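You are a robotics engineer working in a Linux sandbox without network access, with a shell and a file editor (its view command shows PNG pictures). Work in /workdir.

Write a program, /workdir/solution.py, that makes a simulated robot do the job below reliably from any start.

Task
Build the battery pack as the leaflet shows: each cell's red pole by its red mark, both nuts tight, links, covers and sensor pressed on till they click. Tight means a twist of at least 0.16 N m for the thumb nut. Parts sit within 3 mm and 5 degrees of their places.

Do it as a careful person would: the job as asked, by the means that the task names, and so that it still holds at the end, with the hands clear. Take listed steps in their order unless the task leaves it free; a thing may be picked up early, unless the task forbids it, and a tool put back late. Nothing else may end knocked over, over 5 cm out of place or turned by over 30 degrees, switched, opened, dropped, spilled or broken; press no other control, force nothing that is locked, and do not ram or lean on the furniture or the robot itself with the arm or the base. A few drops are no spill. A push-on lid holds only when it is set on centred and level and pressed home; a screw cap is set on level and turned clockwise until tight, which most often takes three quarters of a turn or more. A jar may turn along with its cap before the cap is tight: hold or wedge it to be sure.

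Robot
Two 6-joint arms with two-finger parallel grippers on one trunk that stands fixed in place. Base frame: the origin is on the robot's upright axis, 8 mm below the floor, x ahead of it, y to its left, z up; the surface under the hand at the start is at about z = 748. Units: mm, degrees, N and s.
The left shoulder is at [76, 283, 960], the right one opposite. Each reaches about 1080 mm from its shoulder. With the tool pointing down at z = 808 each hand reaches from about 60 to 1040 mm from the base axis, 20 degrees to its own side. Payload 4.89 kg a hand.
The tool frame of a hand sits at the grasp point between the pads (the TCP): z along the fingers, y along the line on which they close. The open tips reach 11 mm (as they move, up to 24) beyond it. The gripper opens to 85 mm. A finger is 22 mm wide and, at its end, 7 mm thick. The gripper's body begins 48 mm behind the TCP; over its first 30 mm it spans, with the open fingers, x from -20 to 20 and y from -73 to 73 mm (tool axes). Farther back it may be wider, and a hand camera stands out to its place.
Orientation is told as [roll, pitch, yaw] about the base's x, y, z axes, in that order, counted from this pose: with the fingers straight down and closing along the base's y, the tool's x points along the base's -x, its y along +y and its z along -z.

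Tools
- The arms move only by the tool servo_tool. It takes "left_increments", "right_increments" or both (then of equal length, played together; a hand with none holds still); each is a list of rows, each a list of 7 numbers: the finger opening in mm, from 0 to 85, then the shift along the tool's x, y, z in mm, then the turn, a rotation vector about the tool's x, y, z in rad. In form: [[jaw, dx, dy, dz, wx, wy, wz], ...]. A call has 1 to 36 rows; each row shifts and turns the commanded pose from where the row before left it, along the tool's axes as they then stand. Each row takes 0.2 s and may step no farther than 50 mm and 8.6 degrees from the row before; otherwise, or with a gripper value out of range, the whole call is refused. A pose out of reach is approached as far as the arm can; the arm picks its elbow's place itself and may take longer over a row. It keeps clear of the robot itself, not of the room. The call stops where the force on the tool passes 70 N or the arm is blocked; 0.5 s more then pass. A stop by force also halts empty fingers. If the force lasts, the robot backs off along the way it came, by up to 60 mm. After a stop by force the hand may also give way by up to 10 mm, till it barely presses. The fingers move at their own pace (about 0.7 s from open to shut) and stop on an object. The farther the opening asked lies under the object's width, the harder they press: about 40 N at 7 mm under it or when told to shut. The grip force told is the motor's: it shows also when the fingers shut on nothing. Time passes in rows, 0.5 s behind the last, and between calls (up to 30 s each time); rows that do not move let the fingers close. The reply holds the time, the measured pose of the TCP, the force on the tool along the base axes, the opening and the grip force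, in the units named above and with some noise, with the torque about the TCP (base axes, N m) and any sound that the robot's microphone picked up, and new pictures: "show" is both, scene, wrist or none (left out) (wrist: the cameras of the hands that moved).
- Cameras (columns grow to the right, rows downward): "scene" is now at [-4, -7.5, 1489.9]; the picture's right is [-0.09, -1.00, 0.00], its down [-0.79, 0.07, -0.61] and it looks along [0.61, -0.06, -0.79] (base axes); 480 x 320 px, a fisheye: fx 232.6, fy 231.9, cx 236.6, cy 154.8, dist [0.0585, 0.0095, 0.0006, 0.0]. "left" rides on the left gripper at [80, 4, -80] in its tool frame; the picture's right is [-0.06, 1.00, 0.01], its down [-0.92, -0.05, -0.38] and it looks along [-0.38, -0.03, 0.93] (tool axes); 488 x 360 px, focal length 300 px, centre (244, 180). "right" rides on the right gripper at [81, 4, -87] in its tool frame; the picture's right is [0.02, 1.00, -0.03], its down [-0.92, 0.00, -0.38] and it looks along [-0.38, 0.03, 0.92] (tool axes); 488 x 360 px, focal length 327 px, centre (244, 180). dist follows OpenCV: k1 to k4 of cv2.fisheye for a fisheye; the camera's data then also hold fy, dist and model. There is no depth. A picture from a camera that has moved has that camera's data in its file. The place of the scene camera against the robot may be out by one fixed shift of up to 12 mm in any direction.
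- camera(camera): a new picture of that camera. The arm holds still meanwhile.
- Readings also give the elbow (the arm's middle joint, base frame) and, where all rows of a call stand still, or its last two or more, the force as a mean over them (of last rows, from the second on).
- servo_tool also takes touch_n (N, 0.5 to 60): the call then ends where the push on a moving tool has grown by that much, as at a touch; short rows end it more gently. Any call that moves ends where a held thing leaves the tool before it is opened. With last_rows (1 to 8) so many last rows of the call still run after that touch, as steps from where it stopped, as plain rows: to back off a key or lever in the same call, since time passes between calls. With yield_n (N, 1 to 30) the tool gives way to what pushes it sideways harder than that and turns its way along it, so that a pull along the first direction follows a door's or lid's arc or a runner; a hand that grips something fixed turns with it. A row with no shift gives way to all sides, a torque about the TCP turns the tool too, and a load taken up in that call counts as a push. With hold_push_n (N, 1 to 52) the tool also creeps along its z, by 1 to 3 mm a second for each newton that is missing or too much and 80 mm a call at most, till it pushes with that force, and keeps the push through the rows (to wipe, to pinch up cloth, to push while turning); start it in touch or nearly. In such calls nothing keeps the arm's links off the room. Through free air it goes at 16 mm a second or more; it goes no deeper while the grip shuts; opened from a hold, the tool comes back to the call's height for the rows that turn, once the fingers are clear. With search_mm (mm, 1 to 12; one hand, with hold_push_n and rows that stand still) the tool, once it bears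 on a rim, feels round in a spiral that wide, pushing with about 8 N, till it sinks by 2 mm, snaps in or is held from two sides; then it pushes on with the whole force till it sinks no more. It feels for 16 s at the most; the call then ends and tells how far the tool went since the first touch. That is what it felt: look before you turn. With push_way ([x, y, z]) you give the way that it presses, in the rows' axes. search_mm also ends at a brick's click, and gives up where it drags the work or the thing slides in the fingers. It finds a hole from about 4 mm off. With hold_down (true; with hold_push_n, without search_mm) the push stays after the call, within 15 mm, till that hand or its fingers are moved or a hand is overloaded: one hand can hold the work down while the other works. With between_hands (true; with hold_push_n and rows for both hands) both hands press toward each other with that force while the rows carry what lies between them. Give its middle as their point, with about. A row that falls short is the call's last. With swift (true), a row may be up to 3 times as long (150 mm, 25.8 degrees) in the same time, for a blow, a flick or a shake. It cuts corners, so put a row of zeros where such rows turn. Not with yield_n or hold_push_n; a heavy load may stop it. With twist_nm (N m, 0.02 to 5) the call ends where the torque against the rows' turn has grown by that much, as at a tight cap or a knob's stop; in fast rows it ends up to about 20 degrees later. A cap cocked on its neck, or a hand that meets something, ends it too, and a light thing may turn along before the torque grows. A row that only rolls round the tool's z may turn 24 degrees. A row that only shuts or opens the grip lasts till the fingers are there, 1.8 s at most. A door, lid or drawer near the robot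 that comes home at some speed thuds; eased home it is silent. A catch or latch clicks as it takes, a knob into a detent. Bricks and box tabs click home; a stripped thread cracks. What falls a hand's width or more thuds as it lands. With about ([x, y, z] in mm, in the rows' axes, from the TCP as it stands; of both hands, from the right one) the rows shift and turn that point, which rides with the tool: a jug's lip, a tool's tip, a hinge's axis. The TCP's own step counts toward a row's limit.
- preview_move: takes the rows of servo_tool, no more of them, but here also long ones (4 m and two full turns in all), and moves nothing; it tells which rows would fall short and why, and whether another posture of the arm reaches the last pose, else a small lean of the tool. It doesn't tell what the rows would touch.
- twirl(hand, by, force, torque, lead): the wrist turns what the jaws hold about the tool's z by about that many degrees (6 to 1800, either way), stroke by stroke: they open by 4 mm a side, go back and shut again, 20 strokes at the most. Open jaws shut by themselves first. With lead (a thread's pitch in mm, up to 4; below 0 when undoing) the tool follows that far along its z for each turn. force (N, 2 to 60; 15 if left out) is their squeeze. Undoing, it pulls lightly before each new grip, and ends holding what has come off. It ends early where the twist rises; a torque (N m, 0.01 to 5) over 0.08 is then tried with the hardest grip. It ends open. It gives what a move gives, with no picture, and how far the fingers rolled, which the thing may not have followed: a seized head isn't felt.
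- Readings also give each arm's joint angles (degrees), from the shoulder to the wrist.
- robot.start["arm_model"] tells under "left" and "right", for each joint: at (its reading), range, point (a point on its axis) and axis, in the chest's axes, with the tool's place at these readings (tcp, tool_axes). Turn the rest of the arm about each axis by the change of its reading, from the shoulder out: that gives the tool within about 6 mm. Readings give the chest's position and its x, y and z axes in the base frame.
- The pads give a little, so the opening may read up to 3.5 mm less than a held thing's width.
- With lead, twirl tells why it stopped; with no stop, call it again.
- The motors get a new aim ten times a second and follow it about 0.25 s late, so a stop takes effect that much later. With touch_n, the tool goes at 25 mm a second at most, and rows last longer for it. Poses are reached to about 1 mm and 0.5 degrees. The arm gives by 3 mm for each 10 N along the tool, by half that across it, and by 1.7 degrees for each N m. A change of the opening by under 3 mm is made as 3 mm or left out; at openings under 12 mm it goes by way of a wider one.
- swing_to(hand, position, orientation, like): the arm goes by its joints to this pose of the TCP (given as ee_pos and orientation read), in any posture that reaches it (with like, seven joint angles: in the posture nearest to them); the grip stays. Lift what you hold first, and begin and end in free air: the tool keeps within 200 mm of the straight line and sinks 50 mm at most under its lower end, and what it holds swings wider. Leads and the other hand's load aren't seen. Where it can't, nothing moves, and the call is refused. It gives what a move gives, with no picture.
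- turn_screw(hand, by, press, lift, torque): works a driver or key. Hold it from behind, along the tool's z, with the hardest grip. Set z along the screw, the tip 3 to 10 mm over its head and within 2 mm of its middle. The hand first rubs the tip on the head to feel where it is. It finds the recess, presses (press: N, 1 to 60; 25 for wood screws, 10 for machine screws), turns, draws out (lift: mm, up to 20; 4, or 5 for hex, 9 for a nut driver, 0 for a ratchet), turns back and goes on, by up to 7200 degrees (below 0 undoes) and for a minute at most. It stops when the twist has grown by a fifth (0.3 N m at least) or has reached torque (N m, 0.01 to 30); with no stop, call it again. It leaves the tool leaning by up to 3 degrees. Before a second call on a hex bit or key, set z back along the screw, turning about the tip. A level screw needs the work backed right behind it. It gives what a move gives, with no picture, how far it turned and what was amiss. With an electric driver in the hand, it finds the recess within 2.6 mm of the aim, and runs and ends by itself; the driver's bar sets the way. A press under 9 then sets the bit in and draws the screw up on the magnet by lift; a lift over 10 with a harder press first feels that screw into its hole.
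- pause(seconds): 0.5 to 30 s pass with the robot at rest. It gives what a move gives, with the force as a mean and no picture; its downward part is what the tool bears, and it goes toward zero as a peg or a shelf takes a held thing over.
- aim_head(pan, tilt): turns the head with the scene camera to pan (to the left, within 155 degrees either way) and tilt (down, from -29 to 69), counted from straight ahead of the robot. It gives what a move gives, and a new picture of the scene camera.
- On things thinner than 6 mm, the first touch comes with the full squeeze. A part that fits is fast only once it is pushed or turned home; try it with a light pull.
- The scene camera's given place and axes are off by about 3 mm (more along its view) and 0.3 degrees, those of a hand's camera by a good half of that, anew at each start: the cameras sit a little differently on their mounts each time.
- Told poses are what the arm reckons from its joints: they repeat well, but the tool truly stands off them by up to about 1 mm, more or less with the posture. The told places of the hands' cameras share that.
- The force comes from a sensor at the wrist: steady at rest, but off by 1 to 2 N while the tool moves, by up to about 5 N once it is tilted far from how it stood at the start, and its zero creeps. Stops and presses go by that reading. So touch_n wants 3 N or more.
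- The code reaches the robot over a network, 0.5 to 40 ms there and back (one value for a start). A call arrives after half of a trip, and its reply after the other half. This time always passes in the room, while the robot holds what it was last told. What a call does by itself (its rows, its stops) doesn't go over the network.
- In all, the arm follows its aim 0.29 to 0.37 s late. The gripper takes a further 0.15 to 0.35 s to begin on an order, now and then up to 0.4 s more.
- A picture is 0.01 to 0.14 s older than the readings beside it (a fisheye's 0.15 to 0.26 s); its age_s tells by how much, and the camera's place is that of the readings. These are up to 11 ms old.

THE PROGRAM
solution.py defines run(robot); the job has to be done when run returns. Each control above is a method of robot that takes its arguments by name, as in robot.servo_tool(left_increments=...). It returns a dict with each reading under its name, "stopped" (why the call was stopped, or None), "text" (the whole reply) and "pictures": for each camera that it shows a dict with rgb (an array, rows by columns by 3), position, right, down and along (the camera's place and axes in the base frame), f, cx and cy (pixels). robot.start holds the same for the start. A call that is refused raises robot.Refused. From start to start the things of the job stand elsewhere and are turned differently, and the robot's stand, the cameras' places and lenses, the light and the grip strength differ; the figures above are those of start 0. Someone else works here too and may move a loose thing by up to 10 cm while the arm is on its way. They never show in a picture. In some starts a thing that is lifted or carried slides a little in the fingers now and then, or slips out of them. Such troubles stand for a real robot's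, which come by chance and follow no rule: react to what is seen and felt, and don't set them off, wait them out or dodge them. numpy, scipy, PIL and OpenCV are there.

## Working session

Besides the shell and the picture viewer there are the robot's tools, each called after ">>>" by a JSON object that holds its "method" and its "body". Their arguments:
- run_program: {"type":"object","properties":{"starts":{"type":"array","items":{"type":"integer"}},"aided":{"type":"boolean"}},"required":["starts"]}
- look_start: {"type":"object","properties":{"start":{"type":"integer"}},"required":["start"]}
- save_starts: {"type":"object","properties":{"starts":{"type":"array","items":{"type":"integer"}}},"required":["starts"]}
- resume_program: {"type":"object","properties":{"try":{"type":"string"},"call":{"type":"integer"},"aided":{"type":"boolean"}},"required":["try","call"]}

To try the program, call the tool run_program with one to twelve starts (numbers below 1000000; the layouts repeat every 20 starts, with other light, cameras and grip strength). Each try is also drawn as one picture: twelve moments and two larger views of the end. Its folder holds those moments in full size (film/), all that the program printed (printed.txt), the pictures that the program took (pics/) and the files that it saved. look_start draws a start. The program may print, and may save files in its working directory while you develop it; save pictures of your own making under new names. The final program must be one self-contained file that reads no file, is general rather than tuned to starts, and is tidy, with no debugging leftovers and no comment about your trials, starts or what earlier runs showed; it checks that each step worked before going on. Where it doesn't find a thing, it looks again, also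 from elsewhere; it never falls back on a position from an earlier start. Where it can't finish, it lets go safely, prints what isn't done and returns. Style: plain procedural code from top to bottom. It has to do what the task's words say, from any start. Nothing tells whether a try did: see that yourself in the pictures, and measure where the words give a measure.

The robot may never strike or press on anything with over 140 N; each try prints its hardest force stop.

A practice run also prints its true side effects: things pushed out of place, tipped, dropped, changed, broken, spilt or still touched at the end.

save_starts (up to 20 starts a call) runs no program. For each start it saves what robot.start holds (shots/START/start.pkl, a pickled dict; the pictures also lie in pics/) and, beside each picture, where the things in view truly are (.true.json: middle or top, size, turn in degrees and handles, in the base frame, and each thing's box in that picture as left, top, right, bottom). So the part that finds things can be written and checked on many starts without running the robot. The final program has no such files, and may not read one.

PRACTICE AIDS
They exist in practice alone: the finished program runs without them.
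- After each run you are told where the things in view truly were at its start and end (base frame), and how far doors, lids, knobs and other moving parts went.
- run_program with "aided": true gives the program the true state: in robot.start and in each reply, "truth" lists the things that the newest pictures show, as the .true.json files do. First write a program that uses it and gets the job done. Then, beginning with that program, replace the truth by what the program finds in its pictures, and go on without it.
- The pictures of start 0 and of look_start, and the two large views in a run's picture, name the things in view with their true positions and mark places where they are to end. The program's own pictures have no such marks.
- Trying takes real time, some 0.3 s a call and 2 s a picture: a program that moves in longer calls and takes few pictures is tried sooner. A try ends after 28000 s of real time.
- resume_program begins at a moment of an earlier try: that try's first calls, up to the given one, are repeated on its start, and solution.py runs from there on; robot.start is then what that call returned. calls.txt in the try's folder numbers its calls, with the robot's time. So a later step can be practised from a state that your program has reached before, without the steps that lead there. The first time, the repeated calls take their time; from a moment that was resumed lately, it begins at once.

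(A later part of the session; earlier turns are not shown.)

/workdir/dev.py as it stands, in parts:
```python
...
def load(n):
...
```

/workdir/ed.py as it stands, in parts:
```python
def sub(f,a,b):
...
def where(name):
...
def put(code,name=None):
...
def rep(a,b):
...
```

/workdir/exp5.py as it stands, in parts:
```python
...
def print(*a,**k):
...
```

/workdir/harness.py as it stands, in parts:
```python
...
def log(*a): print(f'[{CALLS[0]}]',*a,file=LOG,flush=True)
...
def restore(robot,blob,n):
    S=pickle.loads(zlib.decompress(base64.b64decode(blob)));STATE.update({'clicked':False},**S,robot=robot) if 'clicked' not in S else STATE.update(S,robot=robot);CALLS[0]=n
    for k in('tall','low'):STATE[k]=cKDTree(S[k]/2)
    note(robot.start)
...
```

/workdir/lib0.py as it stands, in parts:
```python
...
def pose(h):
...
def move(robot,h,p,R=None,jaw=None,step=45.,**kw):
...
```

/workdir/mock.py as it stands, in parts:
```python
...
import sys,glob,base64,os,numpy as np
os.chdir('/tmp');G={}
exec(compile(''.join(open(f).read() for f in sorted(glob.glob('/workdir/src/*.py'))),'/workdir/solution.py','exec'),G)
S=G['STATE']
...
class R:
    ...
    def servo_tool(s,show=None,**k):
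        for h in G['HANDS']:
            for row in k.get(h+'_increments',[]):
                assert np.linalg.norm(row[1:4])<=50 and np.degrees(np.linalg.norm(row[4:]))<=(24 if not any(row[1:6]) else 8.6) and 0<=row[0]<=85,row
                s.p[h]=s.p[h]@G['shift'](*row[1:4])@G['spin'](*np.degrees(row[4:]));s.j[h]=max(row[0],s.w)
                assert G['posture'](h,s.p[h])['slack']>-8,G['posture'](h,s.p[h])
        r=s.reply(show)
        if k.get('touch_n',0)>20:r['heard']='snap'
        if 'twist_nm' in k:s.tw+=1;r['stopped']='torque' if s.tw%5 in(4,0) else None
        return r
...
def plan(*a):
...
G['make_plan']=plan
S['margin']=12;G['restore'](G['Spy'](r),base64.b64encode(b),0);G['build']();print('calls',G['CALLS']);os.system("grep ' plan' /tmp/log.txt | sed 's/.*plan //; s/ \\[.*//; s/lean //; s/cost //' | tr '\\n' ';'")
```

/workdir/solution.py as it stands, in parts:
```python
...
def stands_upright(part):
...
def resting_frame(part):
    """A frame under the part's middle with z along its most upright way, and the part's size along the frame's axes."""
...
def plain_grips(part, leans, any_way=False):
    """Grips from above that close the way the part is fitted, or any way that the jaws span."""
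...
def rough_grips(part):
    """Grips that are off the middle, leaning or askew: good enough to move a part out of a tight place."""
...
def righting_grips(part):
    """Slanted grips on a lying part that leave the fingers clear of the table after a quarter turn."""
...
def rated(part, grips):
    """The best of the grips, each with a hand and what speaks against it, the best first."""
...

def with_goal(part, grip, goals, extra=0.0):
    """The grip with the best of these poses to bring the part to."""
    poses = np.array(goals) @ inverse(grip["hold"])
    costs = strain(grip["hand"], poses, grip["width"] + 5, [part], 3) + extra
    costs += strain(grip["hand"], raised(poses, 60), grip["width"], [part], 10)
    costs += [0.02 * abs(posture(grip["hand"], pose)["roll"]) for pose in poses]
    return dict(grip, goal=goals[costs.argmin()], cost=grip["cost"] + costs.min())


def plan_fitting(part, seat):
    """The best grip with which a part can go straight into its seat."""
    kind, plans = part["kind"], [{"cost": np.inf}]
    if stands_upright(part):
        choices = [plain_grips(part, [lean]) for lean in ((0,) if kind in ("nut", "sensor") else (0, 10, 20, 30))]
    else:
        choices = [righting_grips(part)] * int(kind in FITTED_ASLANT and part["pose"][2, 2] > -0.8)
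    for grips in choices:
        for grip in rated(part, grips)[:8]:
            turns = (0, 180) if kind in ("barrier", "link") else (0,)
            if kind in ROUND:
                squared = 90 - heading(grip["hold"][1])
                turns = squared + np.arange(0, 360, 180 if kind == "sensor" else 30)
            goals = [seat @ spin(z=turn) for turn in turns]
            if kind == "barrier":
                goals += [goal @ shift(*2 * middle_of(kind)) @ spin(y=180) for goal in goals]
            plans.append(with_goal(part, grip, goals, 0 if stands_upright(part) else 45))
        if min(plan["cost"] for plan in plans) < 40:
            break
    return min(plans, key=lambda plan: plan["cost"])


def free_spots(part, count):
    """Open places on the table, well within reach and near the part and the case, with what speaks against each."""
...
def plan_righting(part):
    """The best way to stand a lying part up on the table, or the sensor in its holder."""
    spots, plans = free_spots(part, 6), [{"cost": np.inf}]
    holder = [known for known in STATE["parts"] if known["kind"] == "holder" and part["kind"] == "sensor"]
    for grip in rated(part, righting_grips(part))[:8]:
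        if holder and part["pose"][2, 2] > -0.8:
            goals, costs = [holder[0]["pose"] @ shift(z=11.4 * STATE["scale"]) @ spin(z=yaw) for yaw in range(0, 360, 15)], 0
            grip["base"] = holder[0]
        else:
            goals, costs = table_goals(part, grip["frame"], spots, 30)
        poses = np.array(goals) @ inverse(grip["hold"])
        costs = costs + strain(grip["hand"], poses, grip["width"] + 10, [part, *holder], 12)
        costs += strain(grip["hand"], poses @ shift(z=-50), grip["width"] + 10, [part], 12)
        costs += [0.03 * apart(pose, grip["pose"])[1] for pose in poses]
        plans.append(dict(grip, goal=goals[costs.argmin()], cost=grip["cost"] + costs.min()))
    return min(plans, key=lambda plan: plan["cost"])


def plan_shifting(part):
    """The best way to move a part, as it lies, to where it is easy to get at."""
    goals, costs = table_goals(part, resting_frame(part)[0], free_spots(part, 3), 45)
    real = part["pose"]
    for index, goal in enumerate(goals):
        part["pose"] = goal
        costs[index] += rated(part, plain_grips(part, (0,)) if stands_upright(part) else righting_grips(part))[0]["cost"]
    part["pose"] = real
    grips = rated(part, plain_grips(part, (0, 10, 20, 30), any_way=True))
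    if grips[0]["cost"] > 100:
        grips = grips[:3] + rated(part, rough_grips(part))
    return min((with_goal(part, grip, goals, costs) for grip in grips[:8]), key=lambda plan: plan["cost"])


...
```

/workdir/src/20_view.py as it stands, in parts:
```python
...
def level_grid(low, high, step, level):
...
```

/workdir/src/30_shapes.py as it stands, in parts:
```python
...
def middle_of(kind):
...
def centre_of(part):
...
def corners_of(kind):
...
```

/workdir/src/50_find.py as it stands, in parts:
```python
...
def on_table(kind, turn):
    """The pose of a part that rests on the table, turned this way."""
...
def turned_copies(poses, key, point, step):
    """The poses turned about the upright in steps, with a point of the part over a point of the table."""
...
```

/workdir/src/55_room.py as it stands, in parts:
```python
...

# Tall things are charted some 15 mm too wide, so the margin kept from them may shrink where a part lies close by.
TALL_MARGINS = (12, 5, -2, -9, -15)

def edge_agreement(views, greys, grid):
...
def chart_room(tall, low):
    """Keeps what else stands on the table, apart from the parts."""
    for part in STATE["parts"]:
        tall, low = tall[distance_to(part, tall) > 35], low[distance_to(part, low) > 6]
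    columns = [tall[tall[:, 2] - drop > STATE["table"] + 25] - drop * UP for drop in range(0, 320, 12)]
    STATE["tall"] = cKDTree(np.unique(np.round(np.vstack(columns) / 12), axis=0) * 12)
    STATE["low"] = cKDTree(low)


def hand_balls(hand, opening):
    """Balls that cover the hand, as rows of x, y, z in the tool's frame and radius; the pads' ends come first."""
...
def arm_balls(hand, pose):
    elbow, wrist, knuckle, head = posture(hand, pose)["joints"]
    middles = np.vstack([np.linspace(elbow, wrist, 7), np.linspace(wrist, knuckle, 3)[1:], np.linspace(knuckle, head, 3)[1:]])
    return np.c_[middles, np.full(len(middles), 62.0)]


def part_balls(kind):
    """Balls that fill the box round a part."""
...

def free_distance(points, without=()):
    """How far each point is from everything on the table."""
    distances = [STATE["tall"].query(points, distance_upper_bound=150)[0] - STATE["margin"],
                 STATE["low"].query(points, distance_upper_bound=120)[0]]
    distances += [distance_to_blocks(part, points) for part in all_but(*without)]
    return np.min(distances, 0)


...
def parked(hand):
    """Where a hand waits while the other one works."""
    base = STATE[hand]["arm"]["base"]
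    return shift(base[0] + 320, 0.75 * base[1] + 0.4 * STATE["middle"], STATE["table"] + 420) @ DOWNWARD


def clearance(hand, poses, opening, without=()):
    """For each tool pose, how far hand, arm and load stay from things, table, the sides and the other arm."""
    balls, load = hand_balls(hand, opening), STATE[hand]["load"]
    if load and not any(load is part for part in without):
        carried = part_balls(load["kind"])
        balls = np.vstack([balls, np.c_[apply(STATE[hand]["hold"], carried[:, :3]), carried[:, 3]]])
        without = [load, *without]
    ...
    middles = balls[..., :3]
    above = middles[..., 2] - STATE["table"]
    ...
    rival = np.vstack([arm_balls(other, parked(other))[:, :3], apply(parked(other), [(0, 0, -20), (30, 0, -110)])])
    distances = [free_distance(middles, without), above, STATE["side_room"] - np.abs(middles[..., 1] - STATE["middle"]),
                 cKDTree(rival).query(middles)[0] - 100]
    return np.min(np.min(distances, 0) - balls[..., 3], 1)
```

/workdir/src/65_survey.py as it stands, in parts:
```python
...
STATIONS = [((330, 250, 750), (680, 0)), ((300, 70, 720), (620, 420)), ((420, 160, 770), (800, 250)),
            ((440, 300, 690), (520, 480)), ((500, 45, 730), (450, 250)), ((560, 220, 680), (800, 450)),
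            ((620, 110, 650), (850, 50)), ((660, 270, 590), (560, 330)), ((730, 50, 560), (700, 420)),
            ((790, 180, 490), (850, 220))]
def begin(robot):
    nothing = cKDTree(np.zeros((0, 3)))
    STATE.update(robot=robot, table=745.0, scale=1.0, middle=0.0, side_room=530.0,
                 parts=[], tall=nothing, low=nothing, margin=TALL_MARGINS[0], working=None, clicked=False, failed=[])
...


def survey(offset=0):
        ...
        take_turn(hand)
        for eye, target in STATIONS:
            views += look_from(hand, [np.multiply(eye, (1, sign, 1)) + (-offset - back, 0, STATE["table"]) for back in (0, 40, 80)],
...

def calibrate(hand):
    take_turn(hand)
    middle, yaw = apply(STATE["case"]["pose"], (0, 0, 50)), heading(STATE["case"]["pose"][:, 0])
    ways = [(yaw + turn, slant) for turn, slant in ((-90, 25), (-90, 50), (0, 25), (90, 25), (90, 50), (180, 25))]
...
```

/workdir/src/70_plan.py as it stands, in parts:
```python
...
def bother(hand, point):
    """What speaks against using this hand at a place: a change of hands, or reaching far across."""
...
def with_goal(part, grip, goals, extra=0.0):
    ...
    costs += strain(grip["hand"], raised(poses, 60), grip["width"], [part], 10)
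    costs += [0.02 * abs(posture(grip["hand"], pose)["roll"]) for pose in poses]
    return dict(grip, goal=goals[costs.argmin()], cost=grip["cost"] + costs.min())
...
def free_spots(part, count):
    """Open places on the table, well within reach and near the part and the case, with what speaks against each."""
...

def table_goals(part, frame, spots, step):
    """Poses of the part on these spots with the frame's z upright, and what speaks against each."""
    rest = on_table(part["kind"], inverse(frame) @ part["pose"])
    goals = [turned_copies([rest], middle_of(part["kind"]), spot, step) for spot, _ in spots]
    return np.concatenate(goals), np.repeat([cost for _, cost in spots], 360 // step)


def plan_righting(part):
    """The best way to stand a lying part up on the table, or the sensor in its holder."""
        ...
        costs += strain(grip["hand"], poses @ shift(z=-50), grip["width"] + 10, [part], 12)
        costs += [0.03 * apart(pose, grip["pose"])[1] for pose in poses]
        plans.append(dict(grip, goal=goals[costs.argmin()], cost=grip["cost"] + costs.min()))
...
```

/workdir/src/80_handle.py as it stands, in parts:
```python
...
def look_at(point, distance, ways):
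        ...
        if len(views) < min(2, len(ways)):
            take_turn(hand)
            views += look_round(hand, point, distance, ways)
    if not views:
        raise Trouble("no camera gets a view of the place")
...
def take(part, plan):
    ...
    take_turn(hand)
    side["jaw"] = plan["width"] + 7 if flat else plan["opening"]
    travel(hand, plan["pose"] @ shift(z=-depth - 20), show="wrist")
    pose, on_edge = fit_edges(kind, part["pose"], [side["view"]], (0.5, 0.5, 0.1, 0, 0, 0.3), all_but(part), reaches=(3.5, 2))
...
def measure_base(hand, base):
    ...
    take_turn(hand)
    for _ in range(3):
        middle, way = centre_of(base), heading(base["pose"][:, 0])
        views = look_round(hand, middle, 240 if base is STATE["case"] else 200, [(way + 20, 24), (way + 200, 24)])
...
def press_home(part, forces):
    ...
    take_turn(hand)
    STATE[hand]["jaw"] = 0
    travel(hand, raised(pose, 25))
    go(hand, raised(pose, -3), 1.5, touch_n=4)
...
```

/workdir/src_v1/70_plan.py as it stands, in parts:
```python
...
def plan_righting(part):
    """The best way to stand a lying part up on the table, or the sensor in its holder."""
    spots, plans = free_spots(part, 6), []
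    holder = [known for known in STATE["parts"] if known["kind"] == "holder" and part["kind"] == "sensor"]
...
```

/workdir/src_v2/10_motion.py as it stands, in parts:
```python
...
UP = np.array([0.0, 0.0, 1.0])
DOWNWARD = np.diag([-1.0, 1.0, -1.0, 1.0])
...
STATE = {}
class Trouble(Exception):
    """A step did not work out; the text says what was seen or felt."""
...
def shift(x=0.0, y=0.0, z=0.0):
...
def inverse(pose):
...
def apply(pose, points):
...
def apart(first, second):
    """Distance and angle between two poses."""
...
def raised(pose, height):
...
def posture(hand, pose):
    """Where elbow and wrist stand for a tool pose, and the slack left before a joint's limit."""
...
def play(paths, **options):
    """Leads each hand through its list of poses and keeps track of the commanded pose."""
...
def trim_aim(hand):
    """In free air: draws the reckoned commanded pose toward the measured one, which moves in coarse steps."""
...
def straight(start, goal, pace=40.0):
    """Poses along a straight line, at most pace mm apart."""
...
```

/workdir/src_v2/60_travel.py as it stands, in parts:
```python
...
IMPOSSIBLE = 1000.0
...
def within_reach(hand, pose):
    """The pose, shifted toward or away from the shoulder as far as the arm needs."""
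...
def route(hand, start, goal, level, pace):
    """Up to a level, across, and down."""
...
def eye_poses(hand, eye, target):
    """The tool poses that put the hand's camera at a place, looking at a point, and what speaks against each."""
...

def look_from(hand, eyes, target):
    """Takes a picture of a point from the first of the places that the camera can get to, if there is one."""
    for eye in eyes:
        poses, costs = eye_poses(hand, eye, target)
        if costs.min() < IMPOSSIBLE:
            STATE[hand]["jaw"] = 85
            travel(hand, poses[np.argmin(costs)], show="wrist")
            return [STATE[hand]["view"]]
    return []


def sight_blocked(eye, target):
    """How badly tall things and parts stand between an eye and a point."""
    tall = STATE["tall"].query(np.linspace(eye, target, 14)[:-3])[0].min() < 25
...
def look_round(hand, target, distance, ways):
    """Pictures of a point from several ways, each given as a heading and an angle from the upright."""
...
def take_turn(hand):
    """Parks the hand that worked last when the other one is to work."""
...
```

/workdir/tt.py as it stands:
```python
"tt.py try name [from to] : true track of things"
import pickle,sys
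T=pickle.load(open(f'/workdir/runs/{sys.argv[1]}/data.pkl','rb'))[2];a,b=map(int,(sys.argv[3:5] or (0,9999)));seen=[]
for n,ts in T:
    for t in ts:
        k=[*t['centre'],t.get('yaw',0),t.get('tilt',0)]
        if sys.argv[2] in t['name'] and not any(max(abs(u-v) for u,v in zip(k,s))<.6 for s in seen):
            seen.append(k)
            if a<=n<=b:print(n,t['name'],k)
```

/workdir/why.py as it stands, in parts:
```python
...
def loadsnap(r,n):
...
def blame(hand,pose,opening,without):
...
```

```bash
cd /workdir && export OMP_NUM_THREADS=1 OPENBLAS_NUM_THREADS=1 && grep -c "leant" runs/0[23]*/log.txt | grep -v ":0"; cat room.py; python room.py 030_start8 184; python why.py 030_start8 184
```

```text
runs/030_start8/log.txt:36
"room.py TRY CALL [TRY CALL..] : top view of the charted room beside the start's scene picture"
from why import *
def chart():
    k=.42;im=np.full((int(950*k),int(1700*k),3),255,np.uint8)
    def px(p):return (int((850-p[1])*k),int((1200-p[0])*k))
    for p in STATE['low'].data:cv2.circle(im,px(p),0,(170,170,170),-1)
    T=STATE['tall'].data
    for p in T[np.argsort(T[:,2])]:
        h=(p[2]-STATE['table'])/330;cv2.circle(im,px(p),2,(int(255*h),int(200*(1-abs(2*h-1))),int(255*(1-h))),-1)
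    for p in STATE['parts']:cv2.polylines(im,[cv2.convexHull(np.array([px(c) for c in apply(p['pose'],corners_of(p['kind']))]))],True,(0,0,0))
    for x in range(300,1200,100):cv2.putText(im,str(x),(0,px((x,0))[1]),0,.3,(0,0,0))
    for y in range(-800,801,200):cv2.putText(im,str(y),(px((0,y))[0]-8,im.shape[0]-3),0,.3,(0,0,0))
    return im
if __name__=='__main__':
    a=sys.argv[1:];ims=[]
    for r,n in zip(a[::2],a[1::2]):
        loadsnap(r,n);s=int(r.split('start')[1])%20
        f=(glob.glob(f'runs/{r}/pics/000_scene.png')+glob.glob(f'shots/{s}/pics/*scene.png'))[0]
        ims+=[chart(),cv2.resize(cv2.imread(f)[:,:,::-1],None,fx=1.25,fy=1.25)]
    save(ims,2)Traceback (most recent call last):
  File "/workdir/room.py", line 17, in <module>
    loadsnap(r,n);s=int(r.split('start')[1])%20
    ~~~~~~~~^^^^^
  File "/workdir/why.py", line 5, in loadsnap
    S=pickle.loads(zlib.decompress(open(f'/workdir/runs/{r}/state{n}.bin','rb').read()));STATE.clear();STATE.update({'margin':12},**S) if 'margin' not in S else STATE.update(S)
                                   ~~~~^^^^^^^^^^^^^^^^^^^^^^^^^^^^^^^^^^^^^^^^
FileNotFoundError: [Errno 2] No such file or directory: '/workdir/runs/030_start8/state184.bin'
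Traceback (most recent call last):
  File "/workdir/why.py", line 15, in <module>
    loadsnap(sys.argv[1],sys.argv[2])
    ~~~~~~~~^^^^^^^^^^^^^^^^^^^^^^^^^
  File "/workdir/why.py", line 5, in loadsnap
    S=pickle.loads(zlib.decompress(open(f'/workdir/runs/{r}/state{n}.bin','rb').read()));STATE.clear();STATE.update({'margin':12},**S) if 'margin' not in S else STATE.update(S)
                                   ~~~~^^^^^^^^^^^^^^^^^^^^^^^^^^^^^^^^^^^^^^^^
FileNotFoundError: [Errno 2] No such file or directory: '/workdir/runs/030_start8/state184.bin'
```

View /workdir/runs/030_start8/film.png

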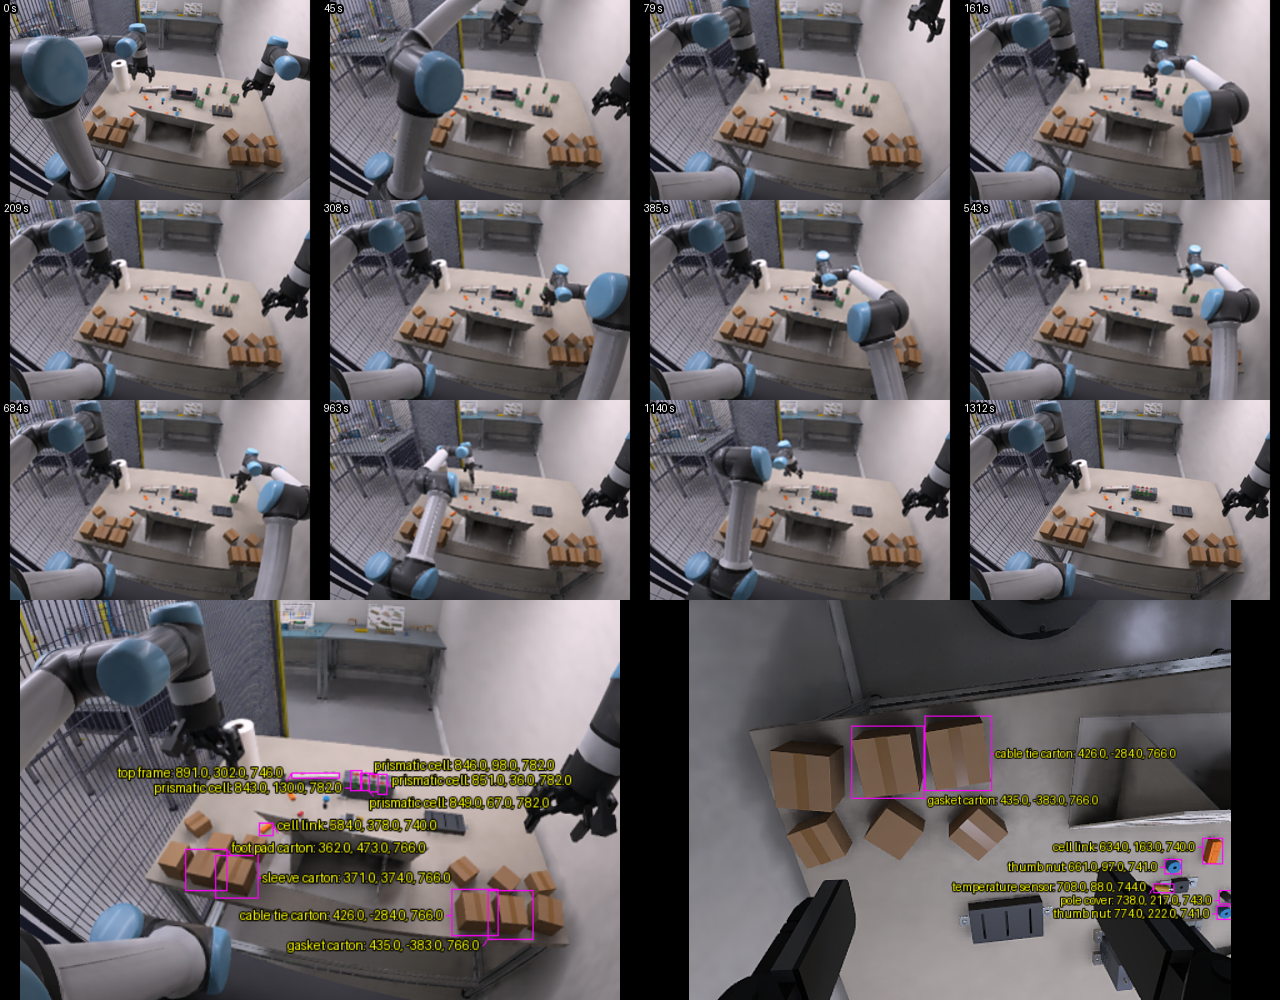

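```bash
cd /workdir && export OMP_NUM_THREADS=1 OPENBLAS_NUM_THREADS=1 && python room.py 030_start8 182; python why.py 030_start8 182; python tt.py 030_start8 "towel"; python tt.py 030_start8 "roll" | head -5; cat > t19.py <<'E'
from why import *
np.set_printoptions(precision=2,suppress=True,linewidth=200)
loadsnap('030_start8',182)
V,F,T,_=pickle.load(open('runs/030_start8/data.pkl','rb'))
p=V[(188,'left')]['tool']@shift(z=25);print(p[:3,3],p[:3,2],posture('left',p)['joints'].round(),blame('left',p,71,[]),STATE['left']['arm'],STATE['middle'])
E
python t19.py
```

```text
frame [890.53 301.93 745.42] [0.34 0.11 0.94]
plain left lean 21 [0. 0. 0.] w 55 cost 2074 ('slack 1', [(-1.8, 'tall', 50), (5.0, 'table', 12)])
plain left lean 21 [0. 0. 0.] w 55 cost 2074 ('slack 1', [(-1.8, 'tall', 50), (5.0, 'table', 18)])
right right lean 39 [0. 0. 0.] w 55 cost 2824 ('slack -364', [(-58.2, 'tall', 54), (5.6, 'table', 8)])
right right lean 39 [0. 0. 0.] w 55 cost 2824 ('slack -364', [(-58.2, 'tall', 54), (5.6, 'table', 22)])
rough left lean 10 [  4. -11.  -0.] w 55 cost 37 ('slack 34', [(11.9, 'low', 0), (14.7, 'table', 18)])
rough left lean 10 [  4. -11.  -0.] w 55 cost 37 ('slack 34', [(11.9, 'low', 7), (14.7, 'table', 12)])
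180 paper towel roll [832.0, 574.0, 848.0, 18.0, 0]
189 paper towel roll [832.0, 573.0, 849.0, 18.0, 0]
196 paper towel roll [832.0, 572.0, 849.0, 18.0, 1]
205 paper towel roll [833.0, 573.0, 848.0, 18.0, 0]
213 paper towel roll [833.0, 573.0, 848.0, 17.0, 0]
219 paper towel roll [831.0, 572.0, 849.0, 17.0, 1]
226 paper towel roll [832.0, 572.0, 849.0, 17.0, 1]
243 paper towel roll [834.0, 572.0, 848.0, 17.0, 0]
249 paper towel roll [832.0, 571.0, 849.0, 17.0, 1]
258 paper towel roll [834.0, 572.0, 848.0, 16.0, 0]
264 paper towel roll [832.0, 570.0, 849.0, 16.0, 1]
272 paper towel roll [833.0, 571.0, 849.0, 16.0, 1]
180 paper towel roll [832.0, 574.0, 848.0, 18.0, 0]
189 paper towel roll [832.0, 573.0, 849.0, 18.0, 0]
196 paper towel roll [832.0, 572.0, 849.0, 18.0, 1]
205 paper towel roll [833.0, 573.0, 848.0, 18.0, 0]
213 paper towel roll [833.0, 573.0, 848.0, 17.0, 0]
[883.57 352.55 768.75] [-0.27 -0.27 -0.92] [[ 456.  480. 1102.]
 [ 836.  537. 1024.]
 [ 856.  405. 1024.]
 [ 950.  419.  992.]] ('slack 25', [(-10.0, 'tall', 50), (9.4, 'low', 6)]) {'base': array([ 60.2, 420. , 960. ]), 'upper': np.float64(425.05760677126415), 'fore': np.float64(391.9599320188855), 'side': np.float64(-133.97826999999998), 'wrist': np.float64(99.97703999999999), 'tool': np.float64(241.96004)} 81.68244030284428
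```

View /workdir/v/a.jpg

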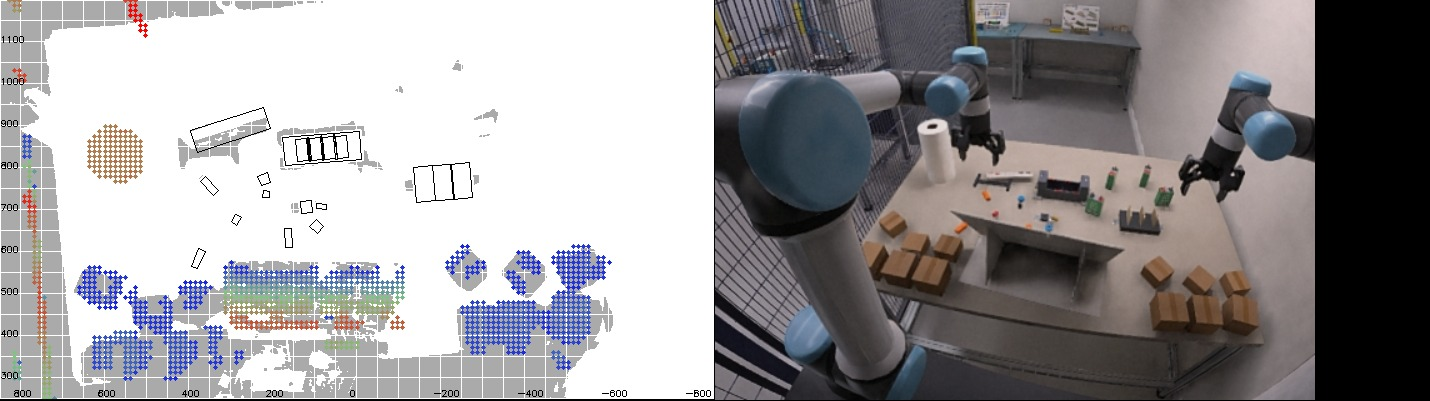

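```bash
cd /workdir && export OMP_NUM_THREADS=1 OPENBLAS_NUM_THREADS=1 && cp -r src src_v3 && grep " plan link" runs/030_start9/log.txt | cut -c1-110; grep " plan red" runs/030_start2/log.txt | cut -c1-110; cat > e.py <<'E'
from ed import *
put('''def free_way(hand, goal):
    """The lowest free way for a hand to a pose, if there is one."""
    side = STATE[hand]
    start, opening = side["aim"], side["opening"] if side["load"] else side["jaw"]
    lowest, options = max(min(start[2, 3], goal[2, 3]), STATE["safe_level"]), []
    for level in np.arange(lowest, max(lowest + 1, STATE["table"] + 500), 30):
        path = np.array([start] + route(hand, start, goal, level, 20))
        room, wanted = clearance(hand, path, opening), 18
        for end in (0, -1):
            gone = [np.linalg.norm((pose - path[end])[:2, 3]) + 2 * apart(pose, path[end])[1] for pose in path]
            wanted = np.minimum(wanted, room[end] - 2 + 0.25 * np.array(gone))
        options.append((np.max(wanted - room), level))
        if options[-1][0] <= 0:
            break
    lack, level = min(options)
    return [start, *route(hand, start, goal, level, 25 if side["load"] else 40)] if lack < 9 else []


def follow(hand, path, show=None):
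    """Leads a hand along a way and makes sure that it has got to the end."""
    if not path:
        raise Trouble(f"the {hand} hand has no free way to the place")
    side, goal = STATE[hand], path[-1]
    for _ in range(2):
        reply = play({hand: path + [goal]}, show=show)
        trim_aim(hand)
        if reply["stopped"]:
            STATE["safe_level"] = min(side["pose"][2, 3] + 80, STATE["table"] + 350)
            raise Trouble(f"the {hand} hand met something on its way")
        if apart(side["pose"], goal)[0] < 4:
            return
        if apart(side["pose"], goal)[0] > 25:
            break
        path = straight(side["aim"], goal, 10)
    raise Trouble(f"the {hand} hand did not get where it was sent")


def travel(hand, goal, show=None):
    follow(hand, free_way(hand, goal), show)


def ready_fingers(hand, opening):
    """Sets the opening of the empty fingers for the next way, rising first if they need more room to move."""
    side = STATE[hand]
    if abs(opening - side["opening"]) > 2:
        poses = [within_reach(hand, raised(side["aim"], height)) for height in range(0, 121, 20)]
        room = np.min([clearance(hand, poses, width) for width in np.linspace(side["opening"], opening, 4)], 0)
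        rise = np.argmax(room >= min(8, room.max() - 2))
        if rise:
            play({hand: [step for lower, upper in zip(poses, poses[1:rise + 1]) for step in straight(lower, upper)]})
    side["jaw"] = opening
''','travel')
put('''def look_from(hand, eyes, target):
    """Takes a picture of a point from the first of the places that the camera can get to, if there is one."""
    for eye in eyes:
        poses, costs = eye_poses(hand, eye, target)
        if costs.min() < IMPOSSIBLE:
            take_turn(hand)
            ready_fingers(hand, 85)
            path = free_way(hand, poses[np.argmin(costs)])
            if path:
                follow(hand, path, show="wrist")
                return [STATE[hand]["view"]]
    return []
''')
rep('''    STATE[hand]["jaw"] = 85
    travel(hand, parked(hand))''','''    ready_fingers(hand, 85)
    travel(hand, parked(hand))''')
rep('''    side["jaw"] = plan["width"] + 7 if flat else plan["opening"]
''','''    ready_fingers(hand, plan["width"] + 7 if flat else plan["opening"])
''')
rep('''    STATE[hand]["jaw"] = 0
    travel(''','''    ready_fingers(hand, 0)
    travel(''')
rep('''            take_turn(hand)
            views += look_round(hand, point, distance, ways)''','''            views += look_round(hand, point, distance, ways)''')
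rep('''    take_turn(hand)
    for _ in range(3):
        middle, way''','''    for _ in range(3):
        middle, way''')
rep('''def calibrate(hand):
    take_turn(hand)
''','''def calibrate(hand):
''')
rep('''        take_turn(hand)
        for eye, target in STATIONS''','''        for eye, target in STATIONS''')
rep('''STATE["table"] + 420) @ DOWNWARD''','''STATE["table"] + 620) @ DOWNWARD''')
rep('''middle=0.0, side_room=530.0,''','''middle=0.0, side_room=530.0, safe_level=0.0,''')
rep('''    columns = [tall[tall[:, 2] - drop > STATE["table"] + 25] - drop * UP for drop in range(0, 320, 12)]''',
'''    columns = [tall[tall[:, 2] - drop > STATE["table"] + 25] - drop * UP for drop in range(0, 320, 12)]''')
E
python e.py; python ed.py free_spots | head -3
```

```text
[323]   plan link right lean 0 fuss 0 cost 17 table [ 787.94 -256.49  753.01]
[334]   plan link right lean 45 fuss 0 cost 30 table [ 780.   -236.49  746.49]
[346]   plan link right lean 0 fuss 0 cost 1 frame [713.18 -48.42 826.66]
[361]   plan link right lean 0 fuss 0 cost 50 table [ 787.94 -256.49  753.01]
[366]   plan link right lean 10 fuss 10 cost 30 table [ 787.94 -256.49  753.01]
[377]   plan link right lean 45 fuss 0 cost 31 table [ 780.   -236.49  746.49]
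[389]   plan link right lean 0 fuss 0 cost 1 frame [ 707.03 -107.73  826.56]
[409]   plan link right lean 34 fuss 0 cost 2186 frame [680.6  -75.17 826.65]
[412]   plan link right lean 34 fuss 0 cost 2181 frame [680.6  -75.17 826.65]
[412]   plan link right lean 34 fuss 0 cost 2181 frame [680.6  -75.17 826.65]
[412]   plan link right lean 34 fuss 0 cost 2181 frame [680.6  -75.17 826.65]
[414]   plan link right lean 34 fuss 0 cost 2181 frame [680.6  -75.17 826.65]
[414]   plan link right lean 34 fuss 0 cost 2181 frame [680.6  -75.17 826.65]
[414]   plan link right lean 34 fuss 0 cost 2181 frame [680.6  -75.17 826.65]
[414]   plan link right lean 27 fuss 39 cost 97 table [ 785.62 -230.87  753.01]
[425]   plan link right lean 34 fuss 0 cost 46 frame [680.6  -75.17 826.65]
[483]   plan red cover right lean 20 fuss 20 cost 67 table [ 752.94 -159.01  754.29]
[494]   plan red cover right lean 39 fuss 0 cost 47 frame [627.28 -55.1  833.06]
def free_spots(part, count):
    """Open places on the table, well within reach and near the part and the case, with what speaks against each."""
    points = level_grid((400, STATE["middle"] - 480), (820, STATE["middle"] + 480), 20, STATE["table"] + 15).reshape(-1, 3)
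```

```bash
cd /workdir && export OMP_NUM_THREADS=1 OPENBLAS_NUM_THREADS=1 && sed -i "s/STATE.update({'margin':12},\*\*S) if 'margin' not in S else STATE.update(S)/STATE.update({'margin':12,'safe_level':0,**S})/" why.py && sed -i "s/^S\['margin'\]=12;/S['margin']=12;S['safe_level']=0;/" mock.py && sed -i "s/STATE.update({'clicked':False},\*\*S,robot=robot) if 'clicked' not in S else STATE.update(S,robot=robot)/STATE.update({'clicked':False,'safe_level':0,**S},robot=robot)/" harness.py && python why.py 030_start9 412 && python -c "
from dev import *
from why import *
loadsnap('030_start9',412);print(len(hand_balls('left',50)))" && python room.py 030_start9 412
```

```text
link [ 957.91 -322.98  752.38] [-0.99  0.14  0.  ]
plain right lean 10 [0. 0. 0.] w 43 cost 2131 ('slack -29', [(-40.1, 'tall', 54), (5.4, 'low', 0)])
plain right lean 0 [0. 0. 0.] w 43 cost 2135 ('slack -42', [(-31.6, 'tall', 28), (5.6, 'low', 7)])
right right lean 34 [0. 0. 0.] w 43 cost 2135 ('slack -42', [(-24.8, 'tall', 16), (7.9, 'low', 8)])
right right lean 39 [0. 0. 0.] w 43 cost 2136 ('slack -43', [(-25.3, 'tall', 16), (7.6, 'low', 8)])
rough right lean 3 [ -0.   0. -20.] w 43 cost 2085 ('slack 1', [(-29.3, 'tall', 36), (6.4, 'low', 5)])
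rough right lean 3 [ -0.   0. -20.] w 43 cost 2085 ('slack 1', [(-29.3, 'tall', 28), (6.4, 'low', 2)])
44
```

View /workdir/v/a.jpg

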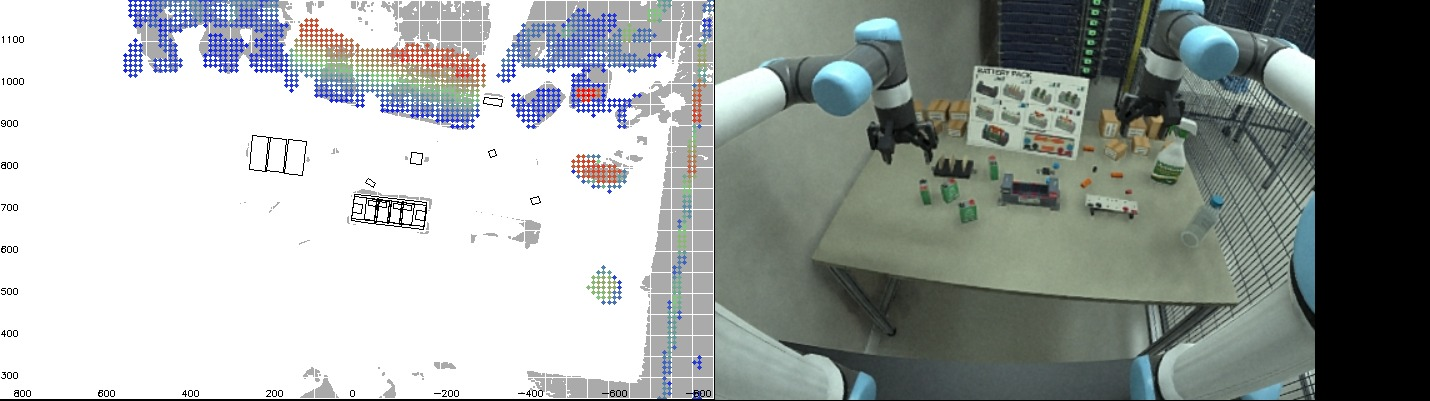

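```bash
cd /workdir && export OMP_NUM_THREADS=1 OPENBLAS_NUM_THREADS=1 && cat > e.py <<'E'
from ed import *
rep('''def free_distance(points, without=()):''','''def free_distance(points, without=(), margin=TALL_MARGINS[0]):''')
rep('''distance_upper_bound=150)[0] - STATE["margin"],''','''distance_upper_bound=150)[0] - margin,''')
rep('''    distances = [free_distance(middles, without), above, STATE["side_room"] - np.abs(middles[..., 1] - STATE["middle"]),
                 cKDTree(rival).query(middles)[0] - 100]''','''    margins = np.where(balls[..., 3] < ARM_RADIUS, STATE["margin"], max(STATE["margin"], 8))
    distances = [free_distance(middles, without, margins), above, cKDTree(rival).query(middles)[0] - 100,
                 STATE["side_room"] - np.abs(middles[..., 1] - STATE["middle"])]''')
rep('''np.full(len(middles), 62.0)]''','''np.full(len(middles), ARM_RADIUS)]''')
rep('''# Tall things are charted some 15 mm too wide, so the margin kept from them may shrink where a part lies close by.
TALL_MARGINS = (12, 5, -2, -9, -15)
''','''# Tall things are charted some 15 mm too wide, so the hand's margin from them may shrink where a part lies close by.
TALL_MARGINS = (12, 5, -2, -9, -15)
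ARM_RADIUS = 62.0

''')
put('''def free_spots(part, count):
    """Open places on the table, well within reach and near the part and the case, with what speaks against each."""
    points = level_grid((400, STATE["middle"] - 480), (820, STATE["middle"] + 480), 20, STATE["table"] + 15).reshape(-1, 3)
    points = points[[cv2.pointPolygonTest(STATE["bench"], tuple(point[:2]), True) > -40 for point in points]]
    room = free_distance(points, [part]) - np.ptp(corners_of(part["kind"]), axis=0)[:2].max() / 2
    costs = 0.5 * np.maximum(0, 80 - room)
    costs += 0.02 * sum(np.linalg.norm(points - centre_of(thing), axis=1) for thing in (part, STATE["case"]))
    spots = []
    for index in np.argsort(costs):
        if len(spots) < count and all(np.linalg.norm(points[index] - spot) > 70 for spot, _ in spots):
            spots.append((points[index], costs[index]))
    return spots
''')
put('''def table_goals(part, frame, spots, step):
    """Poses of the part on these spots with the frame's z upright, and what speaks against each."""
    kind = part["kind"]
    rest, balls = on_table(kind, inverse(frame) @ part["pose"]), part_balls(kind)
    goals = np.concatenate([turned_copies([rest], middle_of(kind), spot, step) for spot, _ in spots])
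    room = np.min(free_distance(np.array([apply(goal, balls[:, :3]) for goal in goals]), [part]) - balls[:, 3], 1)
    return goals, np.repeat([cost for _, cost in spots], 360 // step) + IMPOSSIBLE * (room < 15)
''')
rep('''    costs += [0.02 * abs(posture(grip["hand"], pose)["roll"]) for pose in poses]''','''    costs += [0.02 * abs(posture(grip["hand"], pose)["roll"]) + bother(grip["hand"], pose[:3, 3]) / 2 for pose in poses]''')
rep('''        costs += [0.03 * apart(pose, grip["pose"])[1] for pose in poses]''','''        costs += [0.03 * apart(pose, grip["pose"])[1] + bother(grip["hand"], pose[:3, 3]) / 2 for pose in poses]''')
E
python e.py
cat >> harness.py <<'E'
_free_way=free_way
def free_way(hand,goal):
    p=_free_way(hand,goal)
    if not p:log('  NOWAY',hand,STATE[hand]['aim'][:3,3],goal[:3,3])
    else:
        room=clearance(hand,np.array(p),STATE[hand]['opening'] if STATE[hand]['load'] else STATE[hand]['jaw'])
        if room.min()<min(room[0],room[-1],18)-2.5 or room.min()<4:log('  TIGHTWAY',hand,'room %.0f %.0f %.0f'%(room[0],room.min(),room[-1]),p[room.argmin()][:3,3])
    return p
E
(timeout 280 python mock.py 030_start8 178 | tail -c 1500; grep WAY /tmp/log.txt|head; echo; timeout 250 python mock.py 030_start13 38 | tail -c 1500; grep WAY /tmp/log.txt|head)
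```

```text
barrier left 0 fuss 0 0 case;barrier left 0 fuss 0 0 case;barrier left 0 fuss 0 1 case;cell left 0 fuss 0 2 case;cell left 0 fuss 0 2 case;cell left 0 fuss 0 1 case;cell left 0 fuss 0 4 case;frame right 0 fuss 0 1 case;nut right 0 fuss 0 2 frame;nut right 0 fuss 0 0 frame;link right 0 fuss 0 13 table;link right 45 fuss 0 44 table;link right 0 fuss 0 3 frame;link right 0 fuss 0 26 frame;link right 20 fuss 20 60 table;link right 39 fuss 0 52 frame;sensor right 0 fuss 0 8 table;sensor right 4 fuss 21 93 table;sensor right 4 fuss 21 90 table;sensor right 4 fuss 21 90 table;sensor right 4 fuss 21 90 table;sensor right 4 fuss 21 90 table;sensor right 4 fuss 21 90 table;sensor right 4 fuss 21 93 table;sensor right 4 fuss 21 92 table;sensor right 4 fuss 21 92 table;sensor right 4 fuss 21 93 table;sensor right 4 fuss 21 93 table;sensor right 4 fuss 21 92 table;sensor right 4 fuss 21 93 table;calls [444]Traceback (most recent call last):
  File "/workdir/mock.py", line 35, in <module>
    S['margin']=12;S['safe_level']=0;G['restore'](G['Spy'](r),base64.b64encode(b),0);G['build']();print('calls',G['CALLS']);os.system("grep ' plan' /tmp/log.txt | sed 's/.*plan //; s/ \\[.*//; s/lean //; s/cost //' | tr '\\n' ';'")
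                                                                                     ~~~~~~~~~~^^
  File "/workdir/solution.py", line 1802, in build
  File "/workdir/solution.py", line 1755, in advance
    let_go(hand)
    ~~~~~~^^^^^^
  File "/workdir/solution.py", line 1720, in carry
    press_home(part, [12] if kind in LAID_IN else [30, 45, 59])
           ^^^^^^^^^^^^^^^^^^^^^^^^^^^^^^^^^^^
  File "/workdir/mock.py", line 33, in plan
    p=mp(*a);r.w=p.get('width',0);return p
  File "<string>", line 49, in make_plan
  File "/workdir/solution.py", line 1373, in make_plan
  File "/workdir/solution.py", line 1359, in plan_shifting
    if go(hand, goal, 6)["stopped"]:
                    ^^^^^^^^^^^^^^^^
IndexError: list index out of range
```

```bash
cd /workdir && export OMP_NUM_THREADS=1 OPENBLAS_NUM_THREADS=1 && cat > e.py <<'E'
from ed import *
put('''def plan_shifting(part):
    """The best way to move a part, as it lies, to where it is easy to get at."""
    goals, costs = table_goals(part, resting_frame(part)[0], free_spots(part, 3), 45)
    real = part["pose"]
    for index, goal in enumerate(goals):
        part["pose"] = goal
        costs[index] += cheapest(rated(part, plain_grips(part, (0,)) if stands_upright(part) else righting_grips(part)))["cost"]
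    part["pose"] = real
    grips = rated(part, plain_grips(part, (0, 10, 20, 30), any_way=True))
    if cheapest(grips)["cost"] > 100:
        grips = grips[:3] + rated(part, rough_grips(part))
    return cheapest(with_goal(part, grip, goals, costs) for grip in grips[:8])
''')
rep('''def with_goal(''','''def cheapest(plans):
    return min(plans, key=lambda plan: plan["cost"], default={"cost": 9 * IMPOSSIBLE})


def with_goal(''')
rep('''    kind, plans = part["kind"], [{"cost": np.inf}]''','''    kind, plans = part["kind"], []''')
rep('''        if min(plan["cost"] for plan in plans) < 40:
            break
    return min(plans, key=lambda plan: plan["cost"])''','''        if cheapest(plans)["cost"] < 40:
            break
    return cheapest(plans)''')
rep('''free_spots(part, 6), [{"cost": np.inf}]''','''free_spots(part, 6), []''')
rep('''    return min(plans, key=lambda plan: plan["cost"])


def plan_shifting''','''    return cheapest(plans)


def plan_shifting''')
sub('mock.py',"for row in k.get(h+'_increments',[]):","for row in k.get(h+'_increments',[])[:-7 if k.get('touch_n')==3 else 99]:")
E
python e.py; sed -i "s#os.chdir('/tmp')#D=f'/tmp/m{os.getpid()}';os.mkdir(D);os.chdir(D)#; s#/tmp/log.txt | sed#log.txt | sed#; s#'/workdir/solution.py','exec'#'src','exec'#" mock.py; echo "os.system('echo; grep WAY log.txt | head -12')" >> mock.py
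(timeout 280 python mock.py 030_start8 182 | tail -c 1500) & (timeout 250 python mock.py 030_start13 38 | tail -c 1500 ); wait
```

```text
frame left 10 fuss 35 94 table;frame left 0 fuss 0 18 case;nut left 0 fuss 0 32 frame;nut left 0 fuss 0 0 frame;link left 39 fuss 0 65 frame;link left 45 fuss 0 67 frame;link left 51 fuss 0 109 frame;sensor left 39 fuss 0 3 holder;sensor left 0 fuss 0 1 frame;red cover left 51 fuss 0 95 frame;black cover left 34 fuss 0 12 table;black cover left 51 fuss 0 58 frame;
calls [237]
barrier left 0 fuss 0 0 case;barrier left 0 fuss 0 0 case;barrier left 0 fuss 0 1 case;cell left 0 fuss 0 2 case;cell left 0 fuss 0 2 case;cell left 0 fuss 0 1 case;cell left 0 fuss 0 4 case;frame right 0 fuss 0 1 case;nut right 0 fuss 0 2 frame;nut right 0 fuss 0 0 frame;link right 0 fuss 0 13 table;link right 45 fuss 0 33 table;link right 0 fuss 0 2 frame;link right 0 fuss 0 26 frame;link right 20 fuss 20 60 table;link right 39 fuss 0 51 frame;sensor right 0 fuss 0 8 table;sensor right 39 fuss 0 4 holder;sensor right 0 fuss 0 1 frame;red cover right 10 fuss 10 19 table;red cover right 39 fuss 0 56 frame;black cover right 39 fuss 0 49 frame;
calls [354]
```

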